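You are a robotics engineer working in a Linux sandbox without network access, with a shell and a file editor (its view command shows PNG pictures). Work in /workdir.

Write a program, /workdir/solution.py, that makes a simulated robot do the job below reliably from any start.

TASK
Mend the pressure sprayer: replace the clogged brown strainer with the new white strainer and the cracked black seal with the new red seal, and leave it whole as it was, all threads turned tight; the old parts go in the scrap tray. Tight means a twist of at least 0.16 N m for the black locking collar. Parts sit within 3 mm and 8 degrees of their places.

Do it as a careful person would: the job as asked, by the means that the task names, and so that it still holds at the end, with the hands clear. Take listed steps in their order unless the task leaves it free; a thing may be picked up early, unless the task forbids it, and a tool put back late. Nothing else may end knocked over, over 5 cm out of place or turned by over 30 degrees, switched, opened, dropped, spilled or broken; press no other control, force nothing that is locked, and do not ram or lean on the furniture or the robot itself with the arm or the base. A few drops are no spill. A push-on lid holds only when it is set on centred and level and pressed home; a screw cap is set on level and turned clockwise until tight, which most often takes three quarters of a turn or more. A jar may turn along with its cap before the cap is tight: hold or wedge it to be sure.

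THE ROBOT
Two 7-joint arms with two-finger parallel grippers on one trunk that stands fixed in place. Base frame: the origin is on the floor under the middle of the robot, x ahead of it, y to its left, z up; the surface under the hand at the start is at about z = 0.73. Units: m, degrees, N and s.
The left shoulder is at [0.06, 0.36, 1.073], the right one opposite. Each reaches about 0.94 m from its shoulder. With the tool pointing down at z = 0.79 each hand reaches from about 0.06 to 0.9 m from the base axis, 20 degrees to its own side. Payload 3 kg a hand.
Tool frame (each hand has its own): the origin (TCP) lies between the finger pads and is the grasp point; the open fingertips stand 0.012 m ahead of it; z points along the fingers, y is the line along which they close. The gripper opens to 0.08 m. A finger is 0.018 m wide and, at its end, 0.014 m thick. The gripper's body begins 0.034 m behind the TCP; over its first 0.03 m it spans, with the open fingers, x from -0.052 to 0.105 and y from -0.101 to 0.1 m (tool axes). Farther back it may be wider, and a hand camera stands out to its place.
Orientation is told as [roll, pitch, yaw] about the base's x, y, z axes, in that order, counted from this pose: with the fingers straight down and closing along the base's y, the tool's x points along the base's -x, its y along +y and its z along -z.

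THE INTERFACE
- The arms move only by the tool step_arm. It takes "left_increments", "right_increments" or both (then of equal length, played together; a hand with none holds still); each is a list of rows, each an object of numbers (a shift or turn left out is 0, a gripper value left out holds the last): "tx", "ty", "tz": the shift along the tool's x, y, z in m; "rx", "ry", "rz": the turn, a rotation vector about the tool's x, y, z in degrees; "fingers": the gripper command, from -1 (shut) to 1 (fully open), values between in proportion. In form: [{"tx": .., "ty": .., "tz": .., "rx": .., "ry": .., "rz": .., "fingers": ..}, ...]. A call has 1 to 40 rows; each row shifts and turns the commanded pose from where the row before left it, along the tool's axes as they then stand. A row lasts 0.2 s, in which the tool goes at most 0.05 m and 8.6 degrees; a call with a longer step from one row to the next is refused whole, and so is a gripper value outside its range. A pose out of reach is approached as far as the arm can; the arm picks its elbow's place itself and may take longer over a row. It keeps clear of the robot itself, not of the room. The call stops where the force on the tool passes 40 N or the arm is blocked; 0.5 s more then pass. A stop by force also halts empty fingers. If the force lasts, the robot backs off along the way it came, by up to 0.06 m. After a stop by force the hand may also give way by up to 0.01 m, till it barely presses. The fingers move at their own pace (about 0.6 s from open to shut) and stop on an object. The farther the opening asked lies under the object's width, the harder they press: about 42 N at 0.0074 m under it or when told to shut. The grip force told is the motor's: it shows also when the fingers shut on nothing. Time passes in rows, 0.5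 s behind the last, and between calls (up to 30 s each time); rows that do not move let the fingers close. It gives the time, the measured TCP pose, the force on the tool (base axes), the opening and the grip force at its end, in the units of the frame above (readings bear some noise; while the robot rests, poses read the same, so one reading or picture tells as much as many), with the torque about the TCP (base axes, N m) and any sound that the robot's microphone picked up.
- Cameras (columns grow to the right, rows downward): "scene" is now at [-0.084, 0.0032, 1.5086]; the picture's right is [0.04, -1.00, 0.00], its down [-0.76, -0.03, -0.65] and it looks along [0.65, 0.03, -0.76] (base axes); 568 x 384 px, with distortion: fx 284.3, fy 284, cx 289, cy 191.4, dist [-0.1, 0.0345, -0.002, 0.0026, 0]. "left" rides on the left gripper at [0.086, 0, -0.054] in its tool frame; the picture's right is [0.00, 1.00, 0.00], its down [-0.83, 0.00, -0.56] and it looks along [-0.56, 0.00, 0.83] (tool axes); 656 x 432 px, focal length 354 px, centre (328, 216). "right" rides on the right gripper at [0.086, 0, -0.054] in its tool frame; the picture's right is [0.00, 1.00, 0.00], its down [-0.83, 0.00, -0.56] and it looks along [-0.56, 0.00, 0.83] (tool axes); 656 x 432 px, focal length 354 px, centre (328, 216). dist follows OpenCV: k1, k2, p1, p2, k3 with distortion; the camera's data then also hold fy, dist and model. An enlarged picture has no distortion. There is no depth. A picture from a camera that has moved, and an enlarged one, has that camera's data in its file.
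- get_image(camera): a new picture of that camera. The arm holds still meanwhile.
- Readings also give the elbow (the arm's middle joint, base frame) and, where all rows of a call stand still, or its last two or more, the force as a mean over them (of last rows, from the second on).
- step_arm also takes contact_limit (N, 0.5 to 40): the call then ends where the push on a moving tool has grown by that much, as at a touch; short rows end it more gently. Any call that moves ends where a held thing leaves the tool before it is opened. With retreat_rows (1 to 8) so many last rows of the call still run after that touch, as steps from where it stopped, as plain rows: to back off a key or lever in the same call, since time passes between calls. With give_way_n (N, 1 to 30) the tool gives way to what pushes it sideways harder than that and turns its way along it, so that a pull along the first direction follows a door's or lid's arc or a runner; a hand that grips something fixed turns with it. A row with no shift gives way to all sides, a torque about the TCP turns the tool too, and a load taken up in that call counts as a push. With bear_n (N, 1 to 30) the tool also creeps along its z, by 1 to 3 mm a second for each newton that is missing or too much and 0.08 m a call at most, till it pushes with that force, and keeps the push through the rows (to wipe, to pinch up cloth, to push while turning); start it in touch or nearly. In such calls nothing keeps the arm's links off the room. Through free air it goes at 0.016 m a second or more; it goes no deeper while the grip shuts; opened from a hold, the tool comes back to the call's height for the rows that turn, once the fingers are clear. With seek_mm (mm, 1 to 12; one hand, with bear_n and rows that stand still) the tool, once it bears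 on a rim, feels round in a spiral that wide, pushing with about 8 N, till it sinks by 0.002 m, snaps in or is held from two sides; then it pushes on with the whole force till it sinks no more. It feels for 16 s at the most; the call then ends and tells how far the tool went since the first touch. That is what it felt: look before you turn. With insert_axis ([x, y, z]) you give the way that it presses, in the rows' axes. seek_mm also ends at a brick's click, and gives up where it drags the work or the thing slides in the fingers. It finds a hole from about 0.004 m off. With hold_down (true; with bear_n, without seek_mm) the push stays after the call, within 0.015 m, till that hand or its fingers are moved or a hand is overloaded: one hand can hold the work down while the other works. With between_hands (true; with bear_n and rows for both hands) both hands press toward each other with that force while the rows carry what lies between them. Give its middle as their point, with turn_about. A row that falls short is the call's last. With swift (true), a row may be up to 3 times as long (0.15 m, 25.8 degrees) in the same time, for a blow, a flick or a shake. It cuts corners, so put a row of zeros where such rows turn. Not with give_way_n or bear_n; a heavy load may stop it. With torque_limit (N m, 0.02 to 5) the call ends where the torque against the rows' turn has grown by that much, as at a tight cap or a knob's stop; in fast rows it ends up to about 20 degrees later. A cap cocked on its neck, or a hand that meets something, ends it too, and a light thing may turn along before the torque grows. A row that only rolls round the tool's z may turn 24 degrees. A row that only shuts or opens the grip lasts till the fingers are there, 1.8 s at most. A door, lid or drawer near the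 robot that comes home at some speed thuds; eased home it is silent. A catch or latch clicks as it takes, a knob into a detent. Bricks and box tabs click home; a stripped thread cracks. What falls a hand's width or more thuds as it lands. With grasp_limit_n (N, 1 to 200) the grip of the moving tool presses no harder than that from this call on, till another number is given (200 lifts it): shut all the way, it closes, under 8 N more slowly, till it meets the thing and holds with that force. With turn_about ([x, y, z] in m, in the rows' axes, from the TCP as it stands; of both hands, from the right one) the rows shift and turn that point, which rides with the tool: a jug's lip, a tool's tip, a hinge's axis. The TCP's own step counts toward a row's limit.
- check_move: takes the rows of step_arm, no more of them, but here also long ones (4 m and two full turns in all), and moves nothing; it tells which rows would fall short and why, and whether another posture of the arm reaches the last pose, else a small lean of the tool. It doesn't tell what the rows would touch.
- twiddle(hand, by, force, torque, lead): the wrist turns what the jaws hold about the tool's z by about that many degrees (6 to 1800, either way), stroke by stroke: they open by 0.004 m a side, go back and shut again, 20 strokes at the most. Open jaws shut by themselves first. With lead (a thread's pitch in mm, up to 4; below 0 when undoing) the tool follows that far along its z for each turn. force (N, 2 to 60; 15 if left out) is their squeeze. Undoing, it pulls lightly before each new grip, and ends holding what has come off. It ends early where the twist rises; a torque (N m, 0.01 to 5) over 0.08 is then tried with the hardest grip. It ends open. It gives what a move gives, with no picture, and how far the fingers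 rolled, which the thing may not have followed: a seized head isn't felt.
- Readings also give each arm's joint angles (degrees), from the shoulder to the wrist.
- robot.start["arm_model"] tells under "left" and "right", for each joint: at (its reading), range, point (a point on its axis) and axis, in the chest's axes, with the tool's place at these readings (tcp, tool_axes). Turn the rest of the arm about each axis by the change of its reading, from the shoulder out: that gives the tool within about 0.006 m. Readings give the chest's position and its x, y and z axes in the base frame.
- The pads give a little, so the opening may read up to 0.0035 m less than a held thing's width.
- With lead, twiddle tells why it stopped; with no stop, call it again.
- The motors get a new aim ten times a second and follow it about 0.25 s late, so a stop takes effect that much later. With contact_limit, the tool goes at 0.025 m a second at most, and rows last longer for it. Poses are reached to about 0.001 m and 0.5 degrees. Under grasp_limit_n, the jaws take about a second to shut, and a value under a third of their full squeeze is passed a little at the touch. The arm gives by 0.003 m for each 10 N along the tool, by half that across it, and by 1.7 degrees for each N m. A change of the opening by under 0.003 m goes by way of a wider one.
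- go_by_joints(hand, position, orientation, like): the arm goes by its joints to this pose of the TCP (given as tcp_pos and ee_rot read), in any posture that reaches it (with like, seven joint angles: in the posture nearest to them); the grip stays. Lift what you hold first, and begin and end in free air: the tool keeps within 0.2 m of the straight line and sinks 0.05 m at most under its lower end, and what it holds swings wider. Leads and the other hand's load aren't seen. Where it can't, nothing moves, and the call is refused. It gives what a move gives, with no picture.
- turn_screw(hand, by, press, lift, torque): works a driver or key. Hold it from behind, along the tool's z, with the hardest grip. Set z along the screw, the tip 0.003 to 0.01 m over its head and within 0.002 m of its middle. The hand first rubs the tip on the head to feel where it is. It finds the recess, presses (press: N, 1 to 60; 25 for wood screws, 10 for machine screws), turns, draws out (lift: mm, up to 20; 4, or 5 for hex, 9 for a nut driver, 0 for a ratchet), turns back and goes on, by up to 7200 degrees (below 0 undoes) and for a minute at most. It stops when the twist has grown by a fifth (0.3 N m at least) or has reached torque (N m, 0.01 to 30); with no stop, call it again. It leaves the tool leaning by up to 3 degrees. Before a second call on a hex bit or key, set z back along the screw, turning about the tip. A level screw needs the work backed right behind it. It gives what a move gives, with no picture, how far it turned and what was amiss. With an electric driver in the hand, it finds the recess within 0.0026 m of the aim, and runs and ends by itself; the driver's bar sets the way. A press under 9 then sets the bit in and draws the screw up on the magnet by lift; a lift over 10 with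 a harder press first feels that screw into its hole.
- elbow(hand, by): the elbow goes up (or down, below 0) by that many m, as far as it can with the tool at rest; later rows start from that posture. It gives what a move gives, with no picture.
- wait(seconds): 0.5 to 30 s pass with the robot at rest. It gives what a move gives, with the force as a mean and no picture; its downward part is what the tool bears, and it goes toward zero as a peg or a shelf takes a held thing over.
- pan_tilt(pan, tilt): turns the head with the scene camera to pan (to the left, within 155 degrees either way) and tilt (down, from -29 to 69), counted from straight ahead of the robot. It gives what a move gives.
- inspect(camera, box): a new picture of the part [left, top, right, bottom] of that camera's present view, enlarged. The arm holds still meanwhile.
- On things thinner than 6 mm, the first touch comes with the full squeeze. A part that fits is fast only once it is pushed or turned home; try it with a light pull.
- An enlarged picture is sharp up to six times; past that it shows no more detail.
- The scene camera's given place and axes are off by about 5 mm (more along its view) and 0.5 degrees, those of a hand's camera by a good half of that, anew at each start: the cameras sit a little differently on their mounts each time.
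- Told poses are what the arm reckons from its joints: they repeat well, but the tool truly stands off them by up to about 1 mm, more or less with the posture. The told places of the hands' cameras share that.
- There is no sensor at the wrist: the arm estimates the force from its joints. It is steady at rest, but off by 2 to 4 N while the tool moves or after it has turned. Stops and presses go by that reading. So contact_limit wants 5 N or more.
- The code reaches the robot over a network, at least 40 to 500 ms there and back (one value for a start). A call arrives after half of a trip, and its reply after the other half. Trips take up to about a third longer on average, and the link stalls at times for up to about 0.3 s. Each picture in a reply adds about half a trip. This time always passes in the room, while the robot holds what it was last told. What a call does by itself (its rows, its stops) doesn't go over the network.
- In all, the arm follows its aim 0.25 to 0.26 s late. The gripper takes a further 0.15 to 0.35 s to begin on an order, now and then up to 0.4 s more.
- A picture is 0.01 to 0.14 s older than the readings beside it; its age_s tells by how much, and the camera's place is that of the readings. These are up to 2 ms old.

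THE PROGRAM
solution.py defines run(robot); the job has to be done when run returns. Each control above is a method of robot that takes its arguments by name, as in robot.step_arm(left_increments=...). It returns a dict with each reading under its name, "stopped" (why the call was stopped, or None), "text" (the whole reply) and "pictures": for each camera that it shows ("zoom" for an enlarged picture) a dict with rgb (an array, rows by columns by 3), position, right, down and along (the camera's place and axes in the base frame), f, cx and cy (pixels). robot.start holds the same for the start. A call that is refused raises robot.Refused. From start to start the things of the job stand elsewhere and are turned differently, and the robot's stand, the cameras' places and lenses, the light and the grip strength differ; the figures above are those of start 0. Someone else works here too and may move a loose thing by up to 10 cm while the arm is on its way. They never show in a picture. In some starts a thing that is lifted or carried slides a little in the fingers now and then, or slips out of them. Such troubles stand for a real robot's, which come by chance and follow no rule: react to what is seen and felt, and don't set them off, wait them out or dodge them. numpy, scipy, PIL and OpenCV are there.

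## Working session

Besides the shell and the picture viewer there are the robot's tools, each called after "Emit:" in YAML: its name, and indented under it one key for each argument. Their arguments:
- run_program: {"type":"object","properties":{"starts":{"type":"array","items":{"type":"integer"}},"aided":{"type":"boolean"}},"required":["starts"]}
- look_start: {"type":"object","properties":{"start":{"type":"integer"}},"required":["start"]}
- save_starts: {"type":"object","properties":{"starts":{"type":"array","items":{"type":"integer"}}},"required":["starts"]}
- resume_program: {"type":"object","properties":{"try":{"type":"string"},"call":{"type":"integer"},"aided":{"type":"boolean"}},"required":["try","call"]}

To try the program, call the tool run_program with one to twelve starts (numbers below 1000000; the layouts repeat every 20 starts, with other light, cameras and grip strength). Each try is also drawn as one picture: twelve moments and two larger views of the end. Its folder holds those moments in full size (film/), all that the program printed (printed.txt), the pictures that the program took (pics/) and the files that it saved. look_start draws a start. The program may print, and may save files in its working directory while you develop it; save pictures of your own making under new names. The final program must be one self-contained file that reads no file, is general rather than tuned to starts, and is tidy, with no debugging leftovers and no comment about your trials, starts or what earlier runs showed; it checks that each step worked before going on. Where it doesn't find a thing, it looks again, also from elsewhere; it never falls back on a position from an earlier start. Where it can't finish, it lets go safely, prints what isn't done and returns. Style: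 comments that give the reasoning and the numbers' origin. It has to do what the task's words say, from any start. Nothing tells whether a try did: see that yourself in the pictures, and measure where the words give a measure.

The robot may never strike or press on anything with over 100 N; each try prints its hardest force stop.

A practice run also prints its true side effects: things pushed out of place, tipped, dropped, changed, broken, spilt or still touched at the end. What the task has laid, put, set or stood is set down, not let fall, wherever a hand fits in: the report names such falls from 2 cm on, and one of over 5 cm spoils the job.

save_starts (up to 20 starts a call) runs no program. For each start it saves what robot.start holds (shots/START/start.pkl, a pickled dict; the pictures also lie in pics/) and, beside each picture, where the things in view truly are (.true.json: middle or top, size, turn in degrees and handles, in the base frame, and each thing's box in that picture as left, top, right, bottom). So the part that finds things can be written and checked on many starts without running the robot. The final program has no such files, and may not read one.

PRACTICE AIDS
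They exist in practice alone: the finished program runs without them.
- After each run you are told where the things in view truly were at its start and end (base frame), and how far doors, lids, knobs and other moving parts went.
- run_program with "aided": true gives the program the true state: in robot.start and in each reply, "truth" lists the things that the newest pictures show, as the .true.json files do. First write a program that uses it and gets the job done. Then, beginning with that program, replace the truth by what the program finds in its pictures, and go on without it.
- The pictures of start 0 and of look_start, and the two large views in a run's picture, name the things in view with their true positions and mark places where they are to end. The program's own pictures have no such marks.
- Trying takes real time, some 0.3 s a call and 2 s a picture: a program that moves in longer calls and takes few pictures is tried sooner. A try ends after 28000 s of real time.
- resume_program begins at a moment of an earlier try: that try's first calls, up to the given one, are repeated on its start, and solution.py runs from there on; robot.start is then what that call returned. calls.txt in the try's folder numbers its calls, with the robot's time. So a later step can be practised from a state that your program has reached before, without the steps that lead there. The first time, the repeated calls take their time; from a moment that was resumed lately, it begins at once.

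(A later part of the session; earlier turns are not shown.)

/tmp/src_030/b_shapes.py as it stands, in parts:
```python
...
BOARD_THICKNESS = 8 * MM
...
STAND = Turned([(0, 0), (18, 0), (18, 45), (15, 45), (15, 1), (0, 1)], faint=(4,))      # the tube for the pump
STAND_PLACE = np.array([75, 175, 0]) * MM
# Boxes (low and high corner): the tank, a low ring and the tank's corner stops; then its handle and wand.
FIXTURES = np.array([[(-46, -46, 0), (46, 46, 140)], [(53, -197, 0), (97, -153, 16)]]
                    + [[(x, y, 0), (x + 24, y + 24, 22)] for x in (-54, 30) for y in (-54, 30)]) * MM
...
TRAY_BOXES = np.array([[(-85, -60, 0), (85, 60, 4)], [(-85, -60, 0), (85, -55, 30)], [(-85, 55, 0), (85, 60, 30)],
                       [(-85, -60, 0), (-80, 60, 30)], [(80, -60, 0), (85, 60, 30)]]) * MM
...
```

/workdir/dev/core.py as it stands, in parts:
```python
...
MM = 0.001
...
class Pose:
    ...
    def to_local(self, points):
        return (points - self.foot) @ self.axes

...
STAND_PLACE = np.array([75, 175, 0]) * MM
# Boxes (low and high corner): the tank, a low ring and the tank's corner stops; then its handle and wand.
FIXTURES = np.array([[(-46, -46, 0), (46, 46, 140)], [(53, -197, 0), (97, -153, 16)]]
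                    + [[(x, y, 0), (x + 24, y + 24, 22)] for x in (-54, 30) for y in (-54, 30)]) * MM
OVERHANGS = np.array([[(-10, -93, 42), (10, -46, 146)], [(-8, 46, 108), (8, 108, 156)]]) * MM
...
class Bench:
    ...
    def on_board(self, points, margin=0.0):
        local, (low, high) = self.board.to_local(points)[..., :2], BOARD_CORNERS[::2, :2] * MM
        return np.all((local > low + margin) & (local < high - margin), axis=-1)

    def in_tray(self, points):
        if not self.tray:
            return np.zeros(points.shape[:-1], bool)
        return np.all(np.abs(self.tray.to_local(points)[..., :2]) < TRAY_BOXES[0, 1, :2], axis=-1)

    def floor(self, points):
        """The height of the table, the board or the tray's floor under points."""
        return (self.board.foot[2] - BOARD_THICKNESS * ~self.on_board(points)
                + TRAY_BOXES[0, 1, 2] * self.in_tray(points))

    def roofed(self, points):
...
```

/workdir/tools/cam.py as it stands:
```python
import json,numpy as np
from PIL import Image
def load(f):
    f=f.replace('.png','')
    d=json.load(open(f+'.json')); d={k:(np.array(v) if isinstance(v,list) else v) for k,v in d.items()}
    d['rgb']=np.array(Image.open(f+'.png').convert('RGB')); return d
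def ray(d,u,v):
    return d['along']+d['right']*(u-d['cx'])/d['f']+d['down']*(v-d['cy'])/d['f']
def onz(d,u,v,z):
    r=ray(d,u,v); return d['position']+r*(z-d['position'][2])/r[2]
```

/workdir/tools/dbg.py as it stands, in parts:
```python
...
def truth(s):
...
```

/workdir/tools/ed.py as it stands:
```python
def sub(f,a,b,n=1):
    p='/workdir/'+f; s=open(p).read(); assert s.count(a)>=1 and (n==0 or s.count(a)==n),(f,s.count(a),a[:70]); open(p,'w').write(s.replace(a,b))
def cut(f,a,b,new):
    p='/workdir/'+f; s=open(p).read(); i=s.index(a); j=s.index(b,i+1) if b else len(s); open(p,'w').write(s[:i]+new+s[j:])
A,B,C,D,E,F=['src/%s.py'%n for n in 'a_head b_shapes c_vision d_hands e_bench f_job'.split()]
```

```bash
cd /workdir && cat tools/nominal.py && (./py tools/nominal.py > /tmp/nom_before.txt 2>&1); cd tools && python3 - <<'EOF'
from ed import *
sub(B,'''# Boxes (low and high corner): the tank, a low ring and the tank's corner stops; then its handle and wand.
FIXTURES = np.array([[(-46, -46, 0), (46, 46, 140)], [(53, -197, 0), (97, -153, 16)]]
''','''# Boxes (low and high corner): the tank, two low holders and the tank's corner stops; then its handle and wand.
FIXTURES = np.array([[(-46, -46, 0), (46, 46, 140)], [(53, -197, 0), (97, -153, 16)], [(64, -266, 0), (86, -244, 6)]]
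''')
EOF
cd .. && ./py tools/nominal.py > /tmp/nom_after.txt 2>&1; cat /tmp/nom_after.txt; diff /tmp/nom_before.txt /tmp/nom_after.txt | grep -c '^>'
```

```text
from cover import *
def w(s):
    T=truth(s); J=Job(FR(s)); B=J.bench; N=np.array(T['black locking collar']['centre']); B.board=Pose([*N[:2],.738]); B.tray=Pose(B.board.foot+[-.072,-.205,0],spin(UP,90)); J.left.arm.wall=J.right.arm.wall=N[1]+WALL
    B.see_leaflet(scene_view(s)); B.leaflet_face=lambda v:(B.board@B.leaflet).to_world(LEAFLET_FACE)
    J.collar.pose=Pose(J.side_of_board(J.main)); J.pump.pose=B.stand; out='%2d '%s
    for p,k in ((J.new_strainer,'new white strainer'),(J.new_seal,'new red seal')):
        if k in T:
            c=np.array(T[k]['centre']); 
            if p is J.new_seal or c[2]>.765: p.pose=Pose(c-p.shape.middle)
    for p in J.order:
        if p.pose:
            room=Room(B,[AllBare()],p.pose.foot,p); t0=time.time()
            try:
                h,g,r,wd=J.plan_grasp(p,room,True); way=J.way_out(room,p,g,wd)
                out+='| %s%3.0f %s p%.0f c%2.0f %s %.0fs '%(h.name[0],angle(g.up,-UP),'T' if from_top(g.inverse()@p.pose) else 'S',(wd/2-r)/MM,room.clearance(g.to_world(hand_points(wd)))/MM,'up' if apart(way,0*X)<1e-6 else 'sl',time.time()-t0)
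            except Mishap: out+='| NONE '
        else: out+='| -- '
        p.pose=B.seat(p)
    return out
with Pool(2) as pool: print('\n'.join(pool.map(w,range(20))))
 0 | r  0 T p9 c30 up 3s | r  0 T p9 c16 up 2s | l  0 T p9 c16 up 2s | l  0 T p9 c67 up 3s 
 1 | l 20 T p9 c17 up 2s | r  0 T p9 c16 up 2s | l  0 T p9 c16 up 2s | l  0 T p9 c67 up 3s 
 2 | r  0 T p9 c51 up 3s | r  0 T p9 c26 up 1s | l  0 T p9 c16 up 2s | l  0 T p9 c67 up 3s 
 3 | r  0 T p9 c40 up 3s | r  0 T p9 c18 up 2s | l  0 T p9 c16 up 2s | l  0 T p9 c67 up 3s 
 4 | l  0 T p9 c21 up 2s | r  0 T p9 c 5 up 2s | l  0 T p9 c16 up 2s | l  0 T p9 c67 up 3s 
 5 | r  0 T p9 c45 up 3s | r 10 T p9 c20 up 2s | l  0 T p9 c16 up 2s | l  0 T p9 c74 up 3s 
 6 | r  0 T p9 c53 up 3s | r  0 T p9 c18 up 2s | l  0 T p9 c16 up 2s | l  0 T p9 c67 up 3s 
 7 | -- | r  0 T p9 c16 up 2s | l  0 T p9 c16 up 2s | l  0 T p9 c67 up 4s 
 8 | l 15 T p9 c14 up 3s | r  0 T p9 c11 up 2s | l  0 T p9 c16 up 3s | l  0 T p9 c67 up 4s 
 9 | l  0 T p9 c16 up 3s | r  0 T p9 c16 up 2s | l  0 T p9 c16 up 2s | l  0 T p9 c67 up 3s 
10 | r  0 T p9 c20 up 3s | r  0 T p9 c16 up 2s | l  0 T p9 c16 up 3s | l  0 T p9 c67 up 3s 
11 | l  0 T p9 c26 up 3s | l 20 T p9 c17 up 2s | l  0 T p9 c16 up 3s | l 10 T p9 c19 up 3s 
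12 | r  0 T p9 c34 up 3s | l 10 T p9 c21 up 2s | l  0 T p9 c16 up 3s | l  0 T p9 c67 up 4s 
13 | l  0 T p9 c37 up 3s | l 10 T p9 c15 up 2s | l  0 T p9 c16 up 3s | l  0 T p9 c67 up 3s 
14 | r  0 T p9 c16 up 3s | r  0 T p9 c 4 up 2s | l  0 T p9 c16 up 3s | l 10 T p9 c44 up 3s 
15 | -- | l 10 T p9 c20 up 2s | l  0 T p9 c16 up 3s | l  0 T p9 c67 up 4s 
16 | r  0 T p9 c24 up 3s | r  0 T p9 c22 up 2s | l  0 T p9 c16 up 3s | l 10 T p9 c19 up 3s 
17 | r  0 T p9 c39 up 3s | r  0 T p9 c23 up 3s | l  0 T p9 c16 up 3s | l 10 T p9 c19 up 3s 
18 | l  0 T p9 c16 up 3s | r  0 T p9 c16 up 3s | l  0 T p9 c16 up 3s | l 10 T p9 c19 up 3s 
19 | l  5 T p9 c14 up 3s | r  0 T p9 c21 up 2s | l  0 T p9 c16 up 3s | l  0 T p9 c67 up 4s 
13
```

```bash
cd /workdir && diff <(sed 's/ [0-9]*s / /g' /tmp/nom_before.txt) <(sed 's/ [0-9]*s / /g' /tmp/nom_after.txt); cat src/a_head.py src/c_vision.py
```

```text
3c3
<  2 | r  0 T p9 c51 up | r  0 T p9 c27 up | l  0 T p9 c16 up | l  0 T p9 c67 up 
---
>  2 | r  0 T p9 c51 up | r  0 T p9 c26 up | l  0 T p9 c16 up | l  0 T p9 c67 up 
5c5
<  4 | l  0 T p9 c21 up | r  0 T p9 c13 up | l  0 T p9 c16 up | l  0 T p9 c67 up 
---
>  4 | l  0 T p9 c21 up | r  0 T p9 c 5 up | l  0 T p9 c16 up | l  0 T p9 c67 up 
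9c9
<  8 | l 15 T p9 c14 up | r  0 T p9 c15 up | l  0 T p9 c16 up | l  0 T p9 c67 up 
---
>  8 | l 15 T p9 c14 up | r  0 T p9 c11 up | l  0 T p9 c16 up | l  0 T p9 c67 up 
15c15
< 14 | r  0 T p9 c16 up | r  0 T p9 c10 up | l  0 T p9 c16 up | l 10 T p9 c44 up 
---
> 14 | r  0 T p9 c16 up | r  0 T p9 c 4 up | l  0 T p9 c16 up | l 10 T p9 c44 up 
17,18c17,18
< 16 | r  0 T p9 c24 up | r  0 T p9 c24 up | l  0 T p9 c16 up | l 10 T p9 c19 up 
< 17 | r  0 T p9 c39 up | r  0 T p9 c31 up | l  0 T p9 c16 up | l 10 T p9 c19 up 
---
> 16 | r  0 T p9 c24 up | r  0 T p9 c22 up | l  0 T p9 c16 up | l 10 T p9 c19 up 
> 17 | r  0 T p9 c39 up | r  0 T p9 c23 up | l  0 T p9 c16 up | l 10 T p9 c19 up 
20c20
< 19 | l  5 T p9 c14 up | r  0 T p9 c25 up | l  0 T p9 c16 up | l  0 T p9 c67 up 
---
> 19 | l  5 T p9 c14 up | r  0 T p9 c21 up | l  0 T p9 c16 up | l  0 T p9 c67 up 
"""Mend the pressure sprayer: new strainer, new seal, old parts into the scrap tray.

The leaflet gives the stack on the tank's neck, from below: strainer, seal, pump, collar.
All four are turned parts, so one method finds them all: the edges of a solid of revolution
are fitted to the pictures. The fits have under a millimetre of play, so each hand's camera
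is first calibrated on the sprayer, and each part is measured again as it sits in the fingers.

Units: m, degrees, N; tables of shapes are in mm.
"""
import functools
import itertools

import cv2
import numpy as np
from scipy import ndimage
from scipy.optimize import least_squares
from scipy.spatial.transform import Rotation

MM = 0.001
X, Y, UP = np.eye(3)


# ---------------------------------------------------------------------------- geometry

def unit(v):
    v = np.asarray(v, float)
    return v / np.maximum(np.linalg.norm(v, axis=-1, keepdims=True), 1e-12)


def spin(axis, degrees):
    """The matrix of a turn about an axis."""
    return Rotation.from_rotvec(unit(axis) * degrees, degrees=True).as_matrix()


def rotvec(matrix):
    """The rotation vector of a matrix, in degrees."""
    return Rotation.from_matrix(matrix).as_rotvec(degrees=True)


def angle(a, b):
    return float(np.degrees(np.arccos(np.clip(unit(a) @ unit(b), -1, 1))))


def across(axis):
    """Two unit vectors square to the axis and to each other."""
    first = unit(np.cross(axis, X if abs(axis[0]) < 0.7 else Y))
    return first, np.cross(axis, first)


def swing(a, b):
    """The smallest turn that takes direction a to direction b."""
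    normal = np.cross(a, b)
    return spin(normal if np.linalg.norm(normal) > 1e-9 else across(a)[0], angle(a, b))


def at_height(point, z):
    return np.array([point[0], point[1], z])


def apart(a, b):
    """The distance of two points as seen from above."""
    return float(np.hypot(a[0] - b[0], a[1] - b[1]))


class Pose:
    """Where a thing is: the middle of its foot and its axes (columns; z is its own 'up')."""

    def __init__(self, foot, axes=None):
        self.foot = np.array(foot, float)
        self.axes = np.eye(3) if axes is None else axes

    @property
    def up(self):
        return self.axes[:, 2]

    def at(self, height):
        return self.foot + self.up * height

    def to_world(self, points):
        return points @ self.axes.T + self.foot

    def to_local(self, points):
        return (points - self.foot) @ self.axes

    def shifted(self, by):
        return Pose(self.foot + by, self.axes)

    def turned(self, turn, about):
        return Pose(about + turn @ (self.foot - about), turn @ self.axes)

    def inverse(self):
        return Pose(-self.foot @ self.axes, self.axes.T)

    def __matmul__(self, inner):
        return Pose(self.to_world(inner.foot), self.axes @ inner.axes)


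class Turned:
    """A solid of revolution, given by its outline as (radius, height) in mm.

    The outline runs outward along the underside, up the outside and inward over the top.
    The corners listed in `faint` show no dependable line and are left out of the edges.
    """

    def __init__(self, outline, faint=()):
        self.outline = np.array(outline, float) * MM
        self.radius, self.height = self.outline.max(axis=0)
        self.middle = UP * (self.height + self.outline[:, 1].min()) / 2
        self.steps = np.roll(self.outline, -1, axis=0) - self.outline
        turn = np.linspace(0, 2 * np.pi, 48, endpoint=False)
        out = np.c_[np.cos(turn), np.sin(turn), 0 * turn]
        rings = [r * out + z * UP for k, (r, z) in enumerate(self.outline) if r > 0 and k not in faint]
        self.rings = np.vstack(rings), np.tile(np.cross(UP, out), (len(rings), 1))

    def hides(self, points, eye):
        """Which points the solid hides from the eye: each ray is cut with each cone and disc."""
        ray = unit(eye - points)
        a = (ray[:, :2] ** 2).sum(1)[:, None]
        b = (ray[:, :2] * points[:, :2]).sum(1)[:, None]
        c = (points[:, :2] ** 2).sum(1)[:, None]
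        z, rise = points[:, 2:], ray[:, 2:]
        (r0, z0), (dr, dz) = self.outline.T, self.steps.T
        flat = np.abs(dz) < 1e-9
        own = 0.7 * MM                      # a cut nearer than this is the point's own surface
        with np.errstate(all="ignore"):
            t = (z0 - z) / rise
            share = (np.sqrt(a * t * t + 2 * b * t + c) - r0) / dr
            hit = flat & (t > own) & (share >= 0) & (share <= 1)
            start, slope = r0 + dr / dz * (z - z0), dr / dz * rise
            qa, qb, qc = a - slope ** 2, b - start * slope, c - start ** 2
            for sign in (-1, 1):
                t = (-qb + sign * np.sqrt(qb * qb - qa * qc)) / qa
                share = (z + t * rise - z0) / dz
                hit |= ~flat & (t > own) & (share >= 0) & (share <= 1)
        return hit.any(axis=1)

    def edges(self, eye):
        """Points and directions of the corner lines and silhouettes that the eye sees."""
        points, directions = [self.rings[0]], [self.rings[1]]
        far, bearing = np.hypot(eye[0], eye[1]) + 1e-9, np.arctan2(eye[1], eye[0])
        for (r, z), (dr, dz) in zip(self.outline, self.steps):
            if dz < 3 * MM:
                continue
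            grazing = (r + dr / dz * (eye[2] - z)) / far
            if abs(grazing) < 1:
                count = int(np.ceil(dz / (3 * MM)))
                share = (np.arange(count)[:, None] + 0.5) / count
                for turn in bearing + np.arccos(grazing) * np.array([-1, 1]):
                    out = np.array([np.cos(turn), np.sin(turn), 0])
                    points.append((r + dr * share) * out + (z + dz * share) * UP)
                    directions.append(np.tile(unit(dr * out + dz * UP), (count, 1)))
        points, directions = np.vstack(points), np.vstack(directions)
        seen = ~self.hides(points, eye)
        return points[seen], directions[seen]

    def skin(self, low=-1.0, high=1.0, spacing=5 * MM):
        """Points spread over the surface between two heights."""
        points = []
        for corner, step in zip(self.outline, self.steps):
            count = round(np.linalg.norm(step) / spacing + 0.2)
            for r, z in corner + step * (np.arange(count)[:, None] + 0.5) / max(count, 1):
                if r > 0 and low <= z <= high:
                    turn = np.linspace(0, 2 * np.pi, max(4, int(2 * np.pi * r / spacing)), endpoint=False)
                    points.append(np.c_[r * np.cos(turn), r * np.sin(turn), z + 0 * turn])
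        return np.vstack(points)

    def lowest(self, pose):
        """The height of the solid's lowest point."""
        r, z = self.outline.T
        return pose.foot[2] + (z * pose.up[2] - r * np.hypot(*pose.up[:2])).min()


class Frame:
    """A thing known by straight edges, given as pairs of end points in mm."""

    def __init__(self, lines, spacing):
        points, directions = [], []
        for a, b in np.array(lines, float) * MM:
            count = int(np.linalg.norm(b - a) / spacing) + 1
            points.append(a + (b - a) * (np.arange(count)[:, None] + 0.5) / count)
            directions.append(np.tile(unit(b - a), (count, 1)))
        self.lines = np.vstack(points), np.vstack(directions)
        self.middle = self.lines[0].mean(axis=0)

    def edges(self, _eye):
        return self.lines


# ---------------------------------------------------------------------------- pictures

USUAL_GREEN = (100, 107, 83)    # the board's colour in warm room light; it serves until the board is found

# Levels for the share of a shape's edges that a picture shows. Shade and glare take some from a true find.
CHANCE = 0.25                   # other things' edges supply about so many
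FOUND = 0.4                     # enough where the thing is expected
SURE = 0.6                      # enough where it may be anywhere


def sample(image, pixels):
    """An image's values at (column, row) places of any shape, interpolated."""
    flat = pixels.reshape(-1, 2).astype(np.float32)
    count = len(flat)
    flat = np.pad(flat, ((0, -count % 1000 + 1000), (0, 0))).reshape(-1, 1000, 2)  # remap limits a side's length
    values = cv2.remap(image, flat, None, cv2.INTER_LINEAR, borderMode=cv2.BORDER_REPLICATE)
    return values.reshape(-1, *image.shape[2:])[:count].reshape(pixels.shape[:-1] + image.shape[2:])


def camera_of(picture):
    axes = np.column_stack([picture[k] for k in ("right", "down", "along")])
    return Pose(picture["position"], Rotation.from_matrix(axes).as_matrix())


class View:
    """A picture without distortion, with its camera (axes: right, down, along).

    `blinds` are boxes (pose, low corner, high corner) that block the sight, such as the fingers.
    `green` is the board's colour in this camera.
    """

    def __init__(self, picture, camera=None, blinds=(), green=USUAL_GREEN):
        self.rgb = picture["rgb"]
        self.green = np.array(green, float)
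        self.camera = camera or camera_of(picture)
        self.f = picture["f"]
        self.centre = np.array([picture["cx"], picture["cy"]]) - 0.5    # told from the pixels' corners
        self.blinds = list(blinds)
        # In logarithms an edge is as strong in the shade as in the light; the offset tames the grain.
        self.smooth = cv2.GaussianBlur(self.rgb.astype(np.float32), (0, 0), 0.8)
        self.log = np.log(self.smooth + 14)
        self.grains, self.masks = {}, {}

    def project(self, points):
        local = self.camera.to_local(points)
        return self.centre + self.f * local[..., :2] / np.maximum(local[..., 2:], 1e-3)

    def slopes(self, points):
        """How each point's pixel moves with the point (n x 2 x 3)."""
        local, axes = self.camera.to_local(points), self.camera.axes.T
        depth = local[:, 2, None, None]
        return self.f / depth * (axes[:2] - local[:, :2, None] / depth * axes[2])

    def scale(self, point):
        """Pixels per metre at a point."""
        return self.f / max(self.camera.to_local(point)[2], 0.02)

    def on_plane(self, pixels, z):
        rays = np.c_[(np.atleast_2d(pixels) - self.centre) / self.f, np.ones(len(np.atleast_2d(pixels)))]
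        rays = rays @ self.camera.axes.T
        return self.camera.foot + rays * (z - self.camera.foot[2]) / np.minimum(rays[:, 2:], -1e-3)

    def sees(self, points, others=()):
        """Which points lie in the picture and are hidden by no blind and none of the other solids."""
        pixels, (rows, columns) = self.project(points), self.rgb.shape[:2]
        seen = np.all((pixels > 2) & (pixels < [columns - 3, rows - 3]), axis=1)
        for pose, low, high in self.blinds:
            eye = pose.to_local(self.camera.foot)
            way = pose.to_local(points) - eye + 1e-12
            near, far = (low - eye) / way, (high - eye) / way
            enter, leave = np.minimum(near, far).max(axis=1), np.maximum(near, far).min(axis=1)
            seen &= ~((enter < leave) & (enter < 1) & (leave > 0))
        for shape, pose in others:
            seen &= ~shape.hides(pose.to_local(points), pose.to_local(self.camera.foot))
        return seen

    def outline(self, shape, pose, others=()):
        """A shape's visible edges: points, pixels and the edges' normals in the picture."""
        points, directions = shape.edges(pose.to_local(self.camera.foot))
        points, directions = pose.to_world(points), directions @ pose.axes.T
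        seen = self.sees(points, others)
        points, directions = points[seen], directions[seen]
        along = unit(np.einsum("nij,nj->ni", self.slopes(points), directions))
        return points, self.project(points), along[:, ::-1] * [1, -1]

    def mask(self, colour):
        """1 where the picture has one of the COLOURS, else 0."""
        if colour not in self.masks:
            image = np.log((cv2.GaussianBlur(self.smooth, (0, 0), 1) + 4) / (self.green + 4))
            values = np.dstack([image[..., 0] - image[..., 1], image[..., 1] - image[..., 2], image.mean(axis=2)])
            low, high = np.transpose(COLOURS[colour])
            self.masks[colour] = np.float32(((values > low) & (values < high)).all(axis=2))
        return self.masks[colour]

    def bare(self):
        """1 where the picture shows bare board or table; the seam between them and specks are closed."""
        mask = np.maximum(self.mask("board"), self.mask("table"))
        mask = cv2.morphologyEx(cv2.medianBlur(mask, 3), cv2.MORPH_OPEN, np.ones((5, 5)))
        return cv2.morphologyEx(mask, cv2.MORPH_CLOSE, np.ones((5, 5)))

    def tinted(self, part, pose, others=()):
        """The points of a part's coloured surface that are in sight."""
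        points = pose.to_world(part.tint[~part.shape.hides(part.tint, pose.to_local(self.camera.foot))])
        return points[self.sees(points, others)]

    def shifted(self, points, shifts):
        """The points' pixels under each of many small shifts (shifts x points x 2)."""
        return self.project(points) + (shifts @ self.slopes(points).reshape(-1, 3).T).reshape(len(shifts), -1, 2)

    def grain(self, blur):
        """The edges' directions as (cos, sin) of twice their angle, near 1 in length at any clear edge."""
        blur = 2 ** (round(2 * np.log2(max(blur, 0.7))) / 2)
        if blur not in self.grains:
            image = cv2.GaussianBlur(self.log, (0, 0), 0.6 * blur)
            gx, gy = (cv2.Sobel(image, cv2.CV_32F, i, 1 - i) / 8 for i in (1, 0))
            xx, yy, xy = (gx * gx).mean(2), (gy * gy).mean(2), (gx * gy).mean(2)
            floor = (0.03 / np.hypot(0.6 * blur, 1)) ** 2      # a step of some 8 % counts half
            self.grains[blur] = np.float32(np.dstack([xx - yy, 2 * xy]) / (xx + yy + floor)[..., None])
        return self.grains[blur]

    def nearest_edges(self, pixels, normals, reach):
        """How far along each normal the picture's edge lies (pixels), and how clear it is (0..1)."""
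        reach = max(reach, 1.5)
        steps = np.arange(-np.ceil(2 * reach) - 3, np.ceil(2 * reach) + 4) / 2
        line = pixels[:, None] + steps[:, None] * normals[:, None]
        beside = normals[:, None, ::-1] * [1, -1]
        strips = np.array([sample(self.smooth, line + k * beside) for k in (-2, 0, 2)])
        strips /= strips.mean(axis=(0, 2), keepdims=True) + 14      # logarithms would draw edges to their dark side
        profile = strips.mean(axis=0)
        slope = np.sqrt(((profile[:, 2:] - profile[:, :-2]) ** 2).mean(axis=2))
        askew = np.sqrt(((strips[2] - strips[0])[:, 2:-2] ** 2).mean(axis=2)) / 4
        before, peak, after, steps = slope[:, :-2], slope[:, 1:-1], slope[:, 2:], steps[2:-2]
        clear = peak ** 2 / (peak ** 2 + 0.02 ** 2 + (2 * askew) ** 2)
        clear *= (peak >= before) & (peak > after)
        best = np.argmax(clear * peak ** 0.3 * np.exp(-(steps / reach) ** 2), axis=1)
        before, peak, after, clear = (a[np.arange(len(a)), best] for a in (before, peak, after, clear))
        fine = 0.25 * (after - before) / np.maximum(2 * peak - before - after, 1e-9)
        return steps[best] + np.clip(fine, -0.5, 0.5), clear


def match(views, shape, pose, shifts, blur, others=()):
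    """For each shift of a pose, how well the shape's edges run with the pictures' (0: chance, 1: all)."""
    total, count = np.zeros(len(shifts)), 20            # few edges in sight prove little
    for view in views:
        points, pixels, normals = view.outline(shape, pose, others)
        if len(points):
            # One point in each 4 mm of the picture, or a rim seen edge-on would count many times over.
            scale = view.scale(points[0])
            _, spread = np.unique(np.round(pixels / (4 * MM * scale)) @ [1, 1e4], return_index=True)
            points, (nx, ny) = points[spread], normals[spread].T
            grain = sample(view.grain(blur * scale), view.shifted(points, shifts))
            total += grain.reshape(len(shifts), -1) @ np.c_[nx * nx - ny * ny, 2 * nx * ny].ravel()
            count += len(points)
    return total / count


def lattice(reach, step):
    """Shifts that fill a box of the given half sizes."""
    lines = [np.arange(-int(r / step), int(r / step) + 1) * step for r in reach]
    return np.stack(np.meshgrid(*lines, indexing="ij"), axis=-1).reshape(-1, 3)


def best_first(found):
    """Items that begin with a score, the highest first."""
    return sorted(found, key=lambda item: -item[0])


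def best_match(views, shape, poses, shifts, blur, others=()):
    """The best of all the poses with all the shifts, as (score, pose)."""
    found = []
    for pose in poses:
        scores = match(views, shape, pose, shifts, blur, others)
        found.append((scores.max(), pose.shifted(shifts[scores.argmax()])))
    return best_first(found)[0]


class Fit:
    """A shape's pose refined on the edges of one or more pictures.

    `shift` (m) and `turn` (degrees) tell how far the pose may be off along and about each of the
    `axes`; they hold it where the pictures leave it open. `share` is the part of the expected edges
    that was found, and `weight` the inverse covariance of the place.
    """

    def __init__(self, views, shape, pose, shift, turn, others=(), reach=2 * MM, axes=np.eye(3), grade=0.2 * MM):
        spread = np.r_[np.broadcast_to(shift, 3), np.radians(np.broadcast_to(turn, 3))]
        both = np.kron(np.eye(2), axes)
        prior = both @ np.diag(1 / np.maximum(spread, 1e-6) ** 2) @ both.T
        moved = np.zeros(6)
        for width in np.r_[np.geomspace(reach, 2.5 * grade, 6), [2.5 * grade] * 2]:
            middle = pose.to_world(shape.middle)
            normal, pull, found, self.count = prior.copy(), -prior @ moved, 0.0, 0
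            for view in views:
                points, pixels, normals = view.outline(shape, pose, others)
                if not len(points):
                    continue
                scale = view.scale(middle)
                misses, clear = view.nearest_edges(pixels, normals, width * scale)
                rows = np.einsum("ni,nij->nj", normals, view.slopes(points))
                rows = np.c_[rows, np.cross(points - middle, rows)]
                noise = np.hypot(0.3, grade * scale)
                # Neighbouring edge points err together, so each counts as a quarter of a reading.
                weights = clear / (1 + (misses / max(0.5 * width * scale, 0.7)) ** 2) ** 2 / (4 * noise ** 2)
                normal += rows.T @ (rows * weights[:, None])
                pull += rows.T @ (weights * misses)
                found += np.sum((clear > 0.4) & (np.abs(misses) < 2 * noise))
                self.count += len(points)
            step = np.linalg.solve(normal, pull)
            moved += step
            pose = pose.turned(Rotation.from_rotvec(step[3:]).as_matrix(), middle).shifted(step[:3])
        self.pose, self.share = pose, found / max(self.count, 40)
        self.score = match(views, shape, pose, np.zeros((1, 3)), 3 * grade, others)[0]
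        self.weight = np.linalg.inv(np.linalg.inv(normal)[:3, :3])


def tint_share(views, part, pose, others=()):
    """The share of a part's coloured surface that shows its colour; a half if none of it is in sight."""
    shown = [sample(view.mask(part.colour), view.project(view.tinted(part, pose, others))) for view in views]
    return np.concatenate(shown + [[0, 1]]).mean()


def leanings(pose, about, degrees):
    """A pose, and the same leant to eight sides by each of the angles."""
    first, second = across(pose.up)
    sides = [np.cos(a) * first + np.sin(a) * second for a in np.arange(8) * np.pi / 4]
    return [pose] + [pose.turned(spin(side, lean), about) for lean in degrees for side in sides]


def recognise(views, part, guess, reach, leans, others=(), either_end=False, wary=False):
    """A part's pose near a guess, or None where too little of its edges or of its colour shows.

    In clutter some edges match by chance, so a `wary` look wants either of the two beyond doubt.
    """
    shape, found = part.shape, []
    middle = guess.to_world(shape.middle)
    for flip in (0, 180) if either_end else (0,):
        poses = leanings(guess.turned(spin(guess.axes[:, 0], flip), middle), middle, leans)
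        _, pose = best_match(views, shape, poses, lattice(reach, 2 * MM), 1.2 * MM, others)
        poses = leanings(pose, pose.to_world(shape.middle), [4])
        _, pose = best_match(views, shape, poses, lattice([2 * MM] * 3, MM), 0.6 * MM, others)
        fit = Fit(views, shape, pose, 3 * MM, 5, others)
        found.append((fit.score, fit))
    score, fit = best_first(found)[0]
    tint = tint_share(views, part, fit.pose, others)
    shown = score > 0.35 and fit.share > 0.45 and tint > 0.4 and (not wary or score > 0.5 or tint > 0.8)
    return fit.pose if shown else None
```

```bash
cd /workdir && cp /tmp/src_030/b_shapes.py src/b_shapes.py && cd tools && python3 - <<'EOF'
from ed import *
sub(B,'''STAND_PLACE = np.array([75, 175, 0]) * MM
''','''STAND_PLACE = np.array([75, 175, 0]) * MM
BOSS, BOSS_RADIUS = np.array([75, -255, 4]) * MM, 13 * MM       # the top of a low disc that centres a spare seal
''')
sub(E,'''        """The height of the table, the board or the tray's floor under points."""
        return (self.board.foot[2] - BOARD_THICKNESS * ~self.on_board(points)
                + TRAY_BOXES[0, 1, 2] * self.in_tray(points))
''','''        """The height of the table, the board, its boss (with 3 mm to spare) or the tray's floor under points."""
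        on_boss = np.linalg.norm((self.board.to_local(points) - BOSS)[..., :2], axis=-1) < BOSS_RADIUS + 3 * MM
        return (self.board.foot[2] - BOARD_THICKNESS * ~self.on_board(points)
                + BOSS[2] * on_boss + TRAY_BOXES[0, 1, 2] * self.in_tray(points))
''')
EOF
cd .. && sed -i "s/'up' if apart(way,0\*X)<1e-6 else 'sl',time.time()-t0)/('up' if apart(way,0*X)<1e-6 else 'sl')+' z%.0f'%((g.foot-p.pose.foot)[2]\/MM),time.time()-t0)/" tools/nominal.py && ./py tools/nominal.py > /tmp/nom_after.txt 2>&1; cut -d'|' -f1,3 /tmp/nom_after.txt
```

```text
 0 | r  0 T p9 c16 up z14 3s 
 1 | r  0 T p9 c16 up z14 3s 
 2 | r  0 T p9 c27 up z20 2s 
 3 | r  0 T p9 c18 up z14 2s 
 4 | r  0 T p9 c13 up z18 3s 
 5 | r 10 T p9 c20 up z15 3s 
 6 | r  0 T p9 c18 up z14 3s 
 7 | r  0 T p9 c16 up z14 3s 
 8 | r  0 T p9 c15 up z14 3s 
 9 | r  0 T p9 c16 up z14 3s 
10 | r  0 T p9 c16 up z14 3s 
11 | l 20 T p9 c17 up z17 2s 
12 | l 10 T p9 c21 up z15 2s 
13 | l 10 T p9 c15 up z15 2s 
14 | r  0 T p9 c10 up z14 2s 
15 | l 10 T p9 c20 up z15 2s 
16 | r  0 T p9 c42 up z14 3s 
17 | r  0 T p9 c31 up z14 3s 
18 | r  0 T p9 c16 up z14 3s 
19 | r  0 T p9 c25 up z17 3s 
```

```bash
cd /workdir && ./py - <<'EOF'
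import sys; sys.path.insert(0,'tools')
from dbg import *
for s in range(20):
    T=truth(s); N=np.array(T['black locking collar']['centre']); 
    print(s,[ (np.array(T[k]['centre'])-[*N[:2],.738])/MM if k in T else None for k in ('new red seal','new white strainer')], T.get('new red seal',{}).get('tilt'))
EOF
grep -h "choose" runs/029_start119/log.txt | cut -c1-150
```

```text
0 [array([  72., -300.,    6.]), array([ 110., -132.,   42.])] 0
1 [array([  75., -284.,    6.]), array([ 92., -21.,  42.])] 0
2 [array([ 123., -327.,    0.]), array([ 103., -208.,   42.])] 7
3 [array([ 138., -182.,    6.]), array([  43., -246.,   42.])] 0
4 [array([  54., -215.,    6.]), array([ 100., -125.,   42.])] 0
5 [array([132., -71.,   6.]), array([  56., -213.,   42.])] 0
6 [array([  38., -309.,    6.]), array([ 137., -277.,   42.])] 0
7 [array([  49., -272.,    6.]), array([ 153., -358.,   13.])] 0
8 [array([  61., -219.,    6.]), array([ 98., -24.,  42.])] 0
9 [array([  40., -304.,    6.]), array([134., -75.,  42.])] 0
10 [array([  93., -297.,    6.]), array([ 110., -148.,   42.])] 0
11 [array([97.,  6.,  6.]), array([ 131., -121.,   42.])] 0
12 [array([114., -87.,   6.]), array([ -25., -336.,   34.])] 0
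13 [array([127., -51.,   6.]), array([ 134., -131.,   42.])] 0
14 [array([  38., -201.,    6.]), array([ 129., -102.,   42.])] 0
15 [array([131., -67.,   6.]), array([  39., -356.,   13.])] 0
16 [array([ 124., -247.,    6.]), array([ 129., -141.,   42.])] 0
17 [array([ 132., -279.,    6.]), array([  27., -192.,   42.])] 0
18 [array([  77., -326.,    2.]), array([  95., -132.,   42.])] 16
19 [array([ 110., -322.,    3.]), array([102., -75.,  42.])] 18
#98 148s    choose r29 left cost 0.00 clear 42.73 [0.1 0.1 -43.9] [-52.2 235.0 36.7]
#153 222s    choose r52 left cost 0.50 clear 16.22 [-0.1 -0.8 -146.3] [-71.3 -214.1 22.2]
#192 270s    choose r65 left cost 0.00 clear 9.12 [-0.2 0.1 -86.4] [-72.1 -156.6 92.3]
#223 310s    choose r76 left cost 3.42 clear 17.32 [-0.6 9.2 -171.0] [102.4 -75.1 85.7] [23.0 64.0]
#264 368s    choose r94 right cost 7.11 clear 2.03 [-5.6 -6.5 -74.1] [109.6 -323.5 14.1] [23.0 64.0]
#302 426s    choose r112 left cost 0.02 clear 20.52 [-0.1 -0.2 -77.5] [74.7 175.2 114.1] [15.5 49.0]
#341 477s    choose r130 left cost 0.02 clear 34.48 [-0.2 -0.0 -45.2] [-51.3 233.9 35.6] [28.4 74.8]
```

```bash
cd /workdir && for d in runs/028_* runs/029_* runs/032_*; do s=${d##*start}; echo "$((s%20)) $s $(grep ' choose ' $d/log.txt | awk '{printf "%s/%s ", int($7), int($9)}')"; done | sort -n
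```

```text
0 100 0/42 0/14 7/16 0/12 0/9 0/29 0/18 5/16 6/15 0/16 0/29 0/32 0/36 13/8 19/16 0/0 11/5 21/21 
0 120 0/46 0/17 1/10 0/21 0/35 1/15 0/15 0/42 0/24 
0 140 0/35 0/17 0/9 0/16 0/15 0/21 0/35 
1 101 0/23 1/18 0/19 1/20 0/9 7/15 0/15 0/34 0/34 0/19 
1 121 0/41 0/17 1/10 7/17 0/15 0/15 0/42 0/54 
1 141 0/20 0/17 0/9 7/17 0/15 0/28 0/29 0/37 
2 102 0/41 0/14 0/9 0/41 8/6 0/33 0/43 
2 142 0/45 0/17 0/9 0/30 8/5 0/25 0/46 0/50 
3 103 0/50 1/17 1/8 0/40 1/16 0/18 0/33 
3 143 0/26 0/16 1/10 0/37 0/12 0/15 0/25 0/69 
4 104 0/43 1/17 1/8 0/15 0/12 0/15 0/42 
4 144 0/16 0/16 0/9 0/26 0/9 0/17 0/15 
5 105 0/47 1/18 1/9 0/40 3/16 0/23 0/40 
5 145 0/45 0/18 0/9 0/29 3/14 0/29 0/46 
6 106 0/22 1/19 1/9 0/28 1/21 0/16 0/24 
6 146 0/16 0/16 0/9 0/29 0/21 0/15 0/26 
7 107 0/22 1/19 1/9 12/3 0/14 0/25 0/29 
7 127 0/43 0/17 0/9 14/6 0/19 0/16 0/42 
7 147 0/43 0/17 0/9 12/3 0/16 0/31 0/42 
8 108 0/24 1/18 0/9 5/14 0/10 0/21 0/42 0/54 
8 148 0/41 0/16 0/9 5/13 0/13 0/20 0/42 
9 109 0/18 1/18 0/9 0/14 1/21 0/31 0/27 
9 149 0/42 0/15 1/10 0/15 0/21 6/7 6/9 0/30 0/40 
10 110 0/45 0/15 0/9 0/35 0/16 0/17 0/31 0/43 
10 150 0/35 0/17 0/9 0/35 1/16 0/30 0/41 
11 111 0/33 0/14 0/0 0/0 0/0 0/0 0/0 0/0 0/18 0/15 0/0 0/0 0/0 0/0 10/2 0/25 0/21 5/2 6/11 0/0 0/0 0/0 0/0 16/11 0/0 0/0 1/15 
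11 131 
11 151 0/22 0/18 0/9 0/16 5/6 0/15 0/26 7/37 
12 112 0/34 0/17 0/9 0/22 6/15 0/33 0/35 
13 113 0/25 0/17 0/9 0/33 3/17 0/17 0/25 
14 114 0/29 0/18 0/9 0/15 0/7 0/26 0/36 3/38 
15 115 0/39 0/15 0/9 10/17 5/20 0/29 0/41 
16 116 0/33 0/17 1/10 0/23 1/19 0/25 0/29 
17 117 0/22 0/16 0/9 0/22 0/26 0/19 0/35 
18 118 0/33 0/17 0/9 0/16 8/15 6/18 7/16 7/16 7/15 5/13 0/25 0/35 
19 119 0/42 0/16 0/9 3/17 7/2 0/20 0/34 
```

```bash
cd /workdir && awk 'length>120' src/*.py; ./mk && rm -rf /tmp/src_033 && cp -r src /tmp/src_033
```

```text
2154 /workdir/solution.py
```

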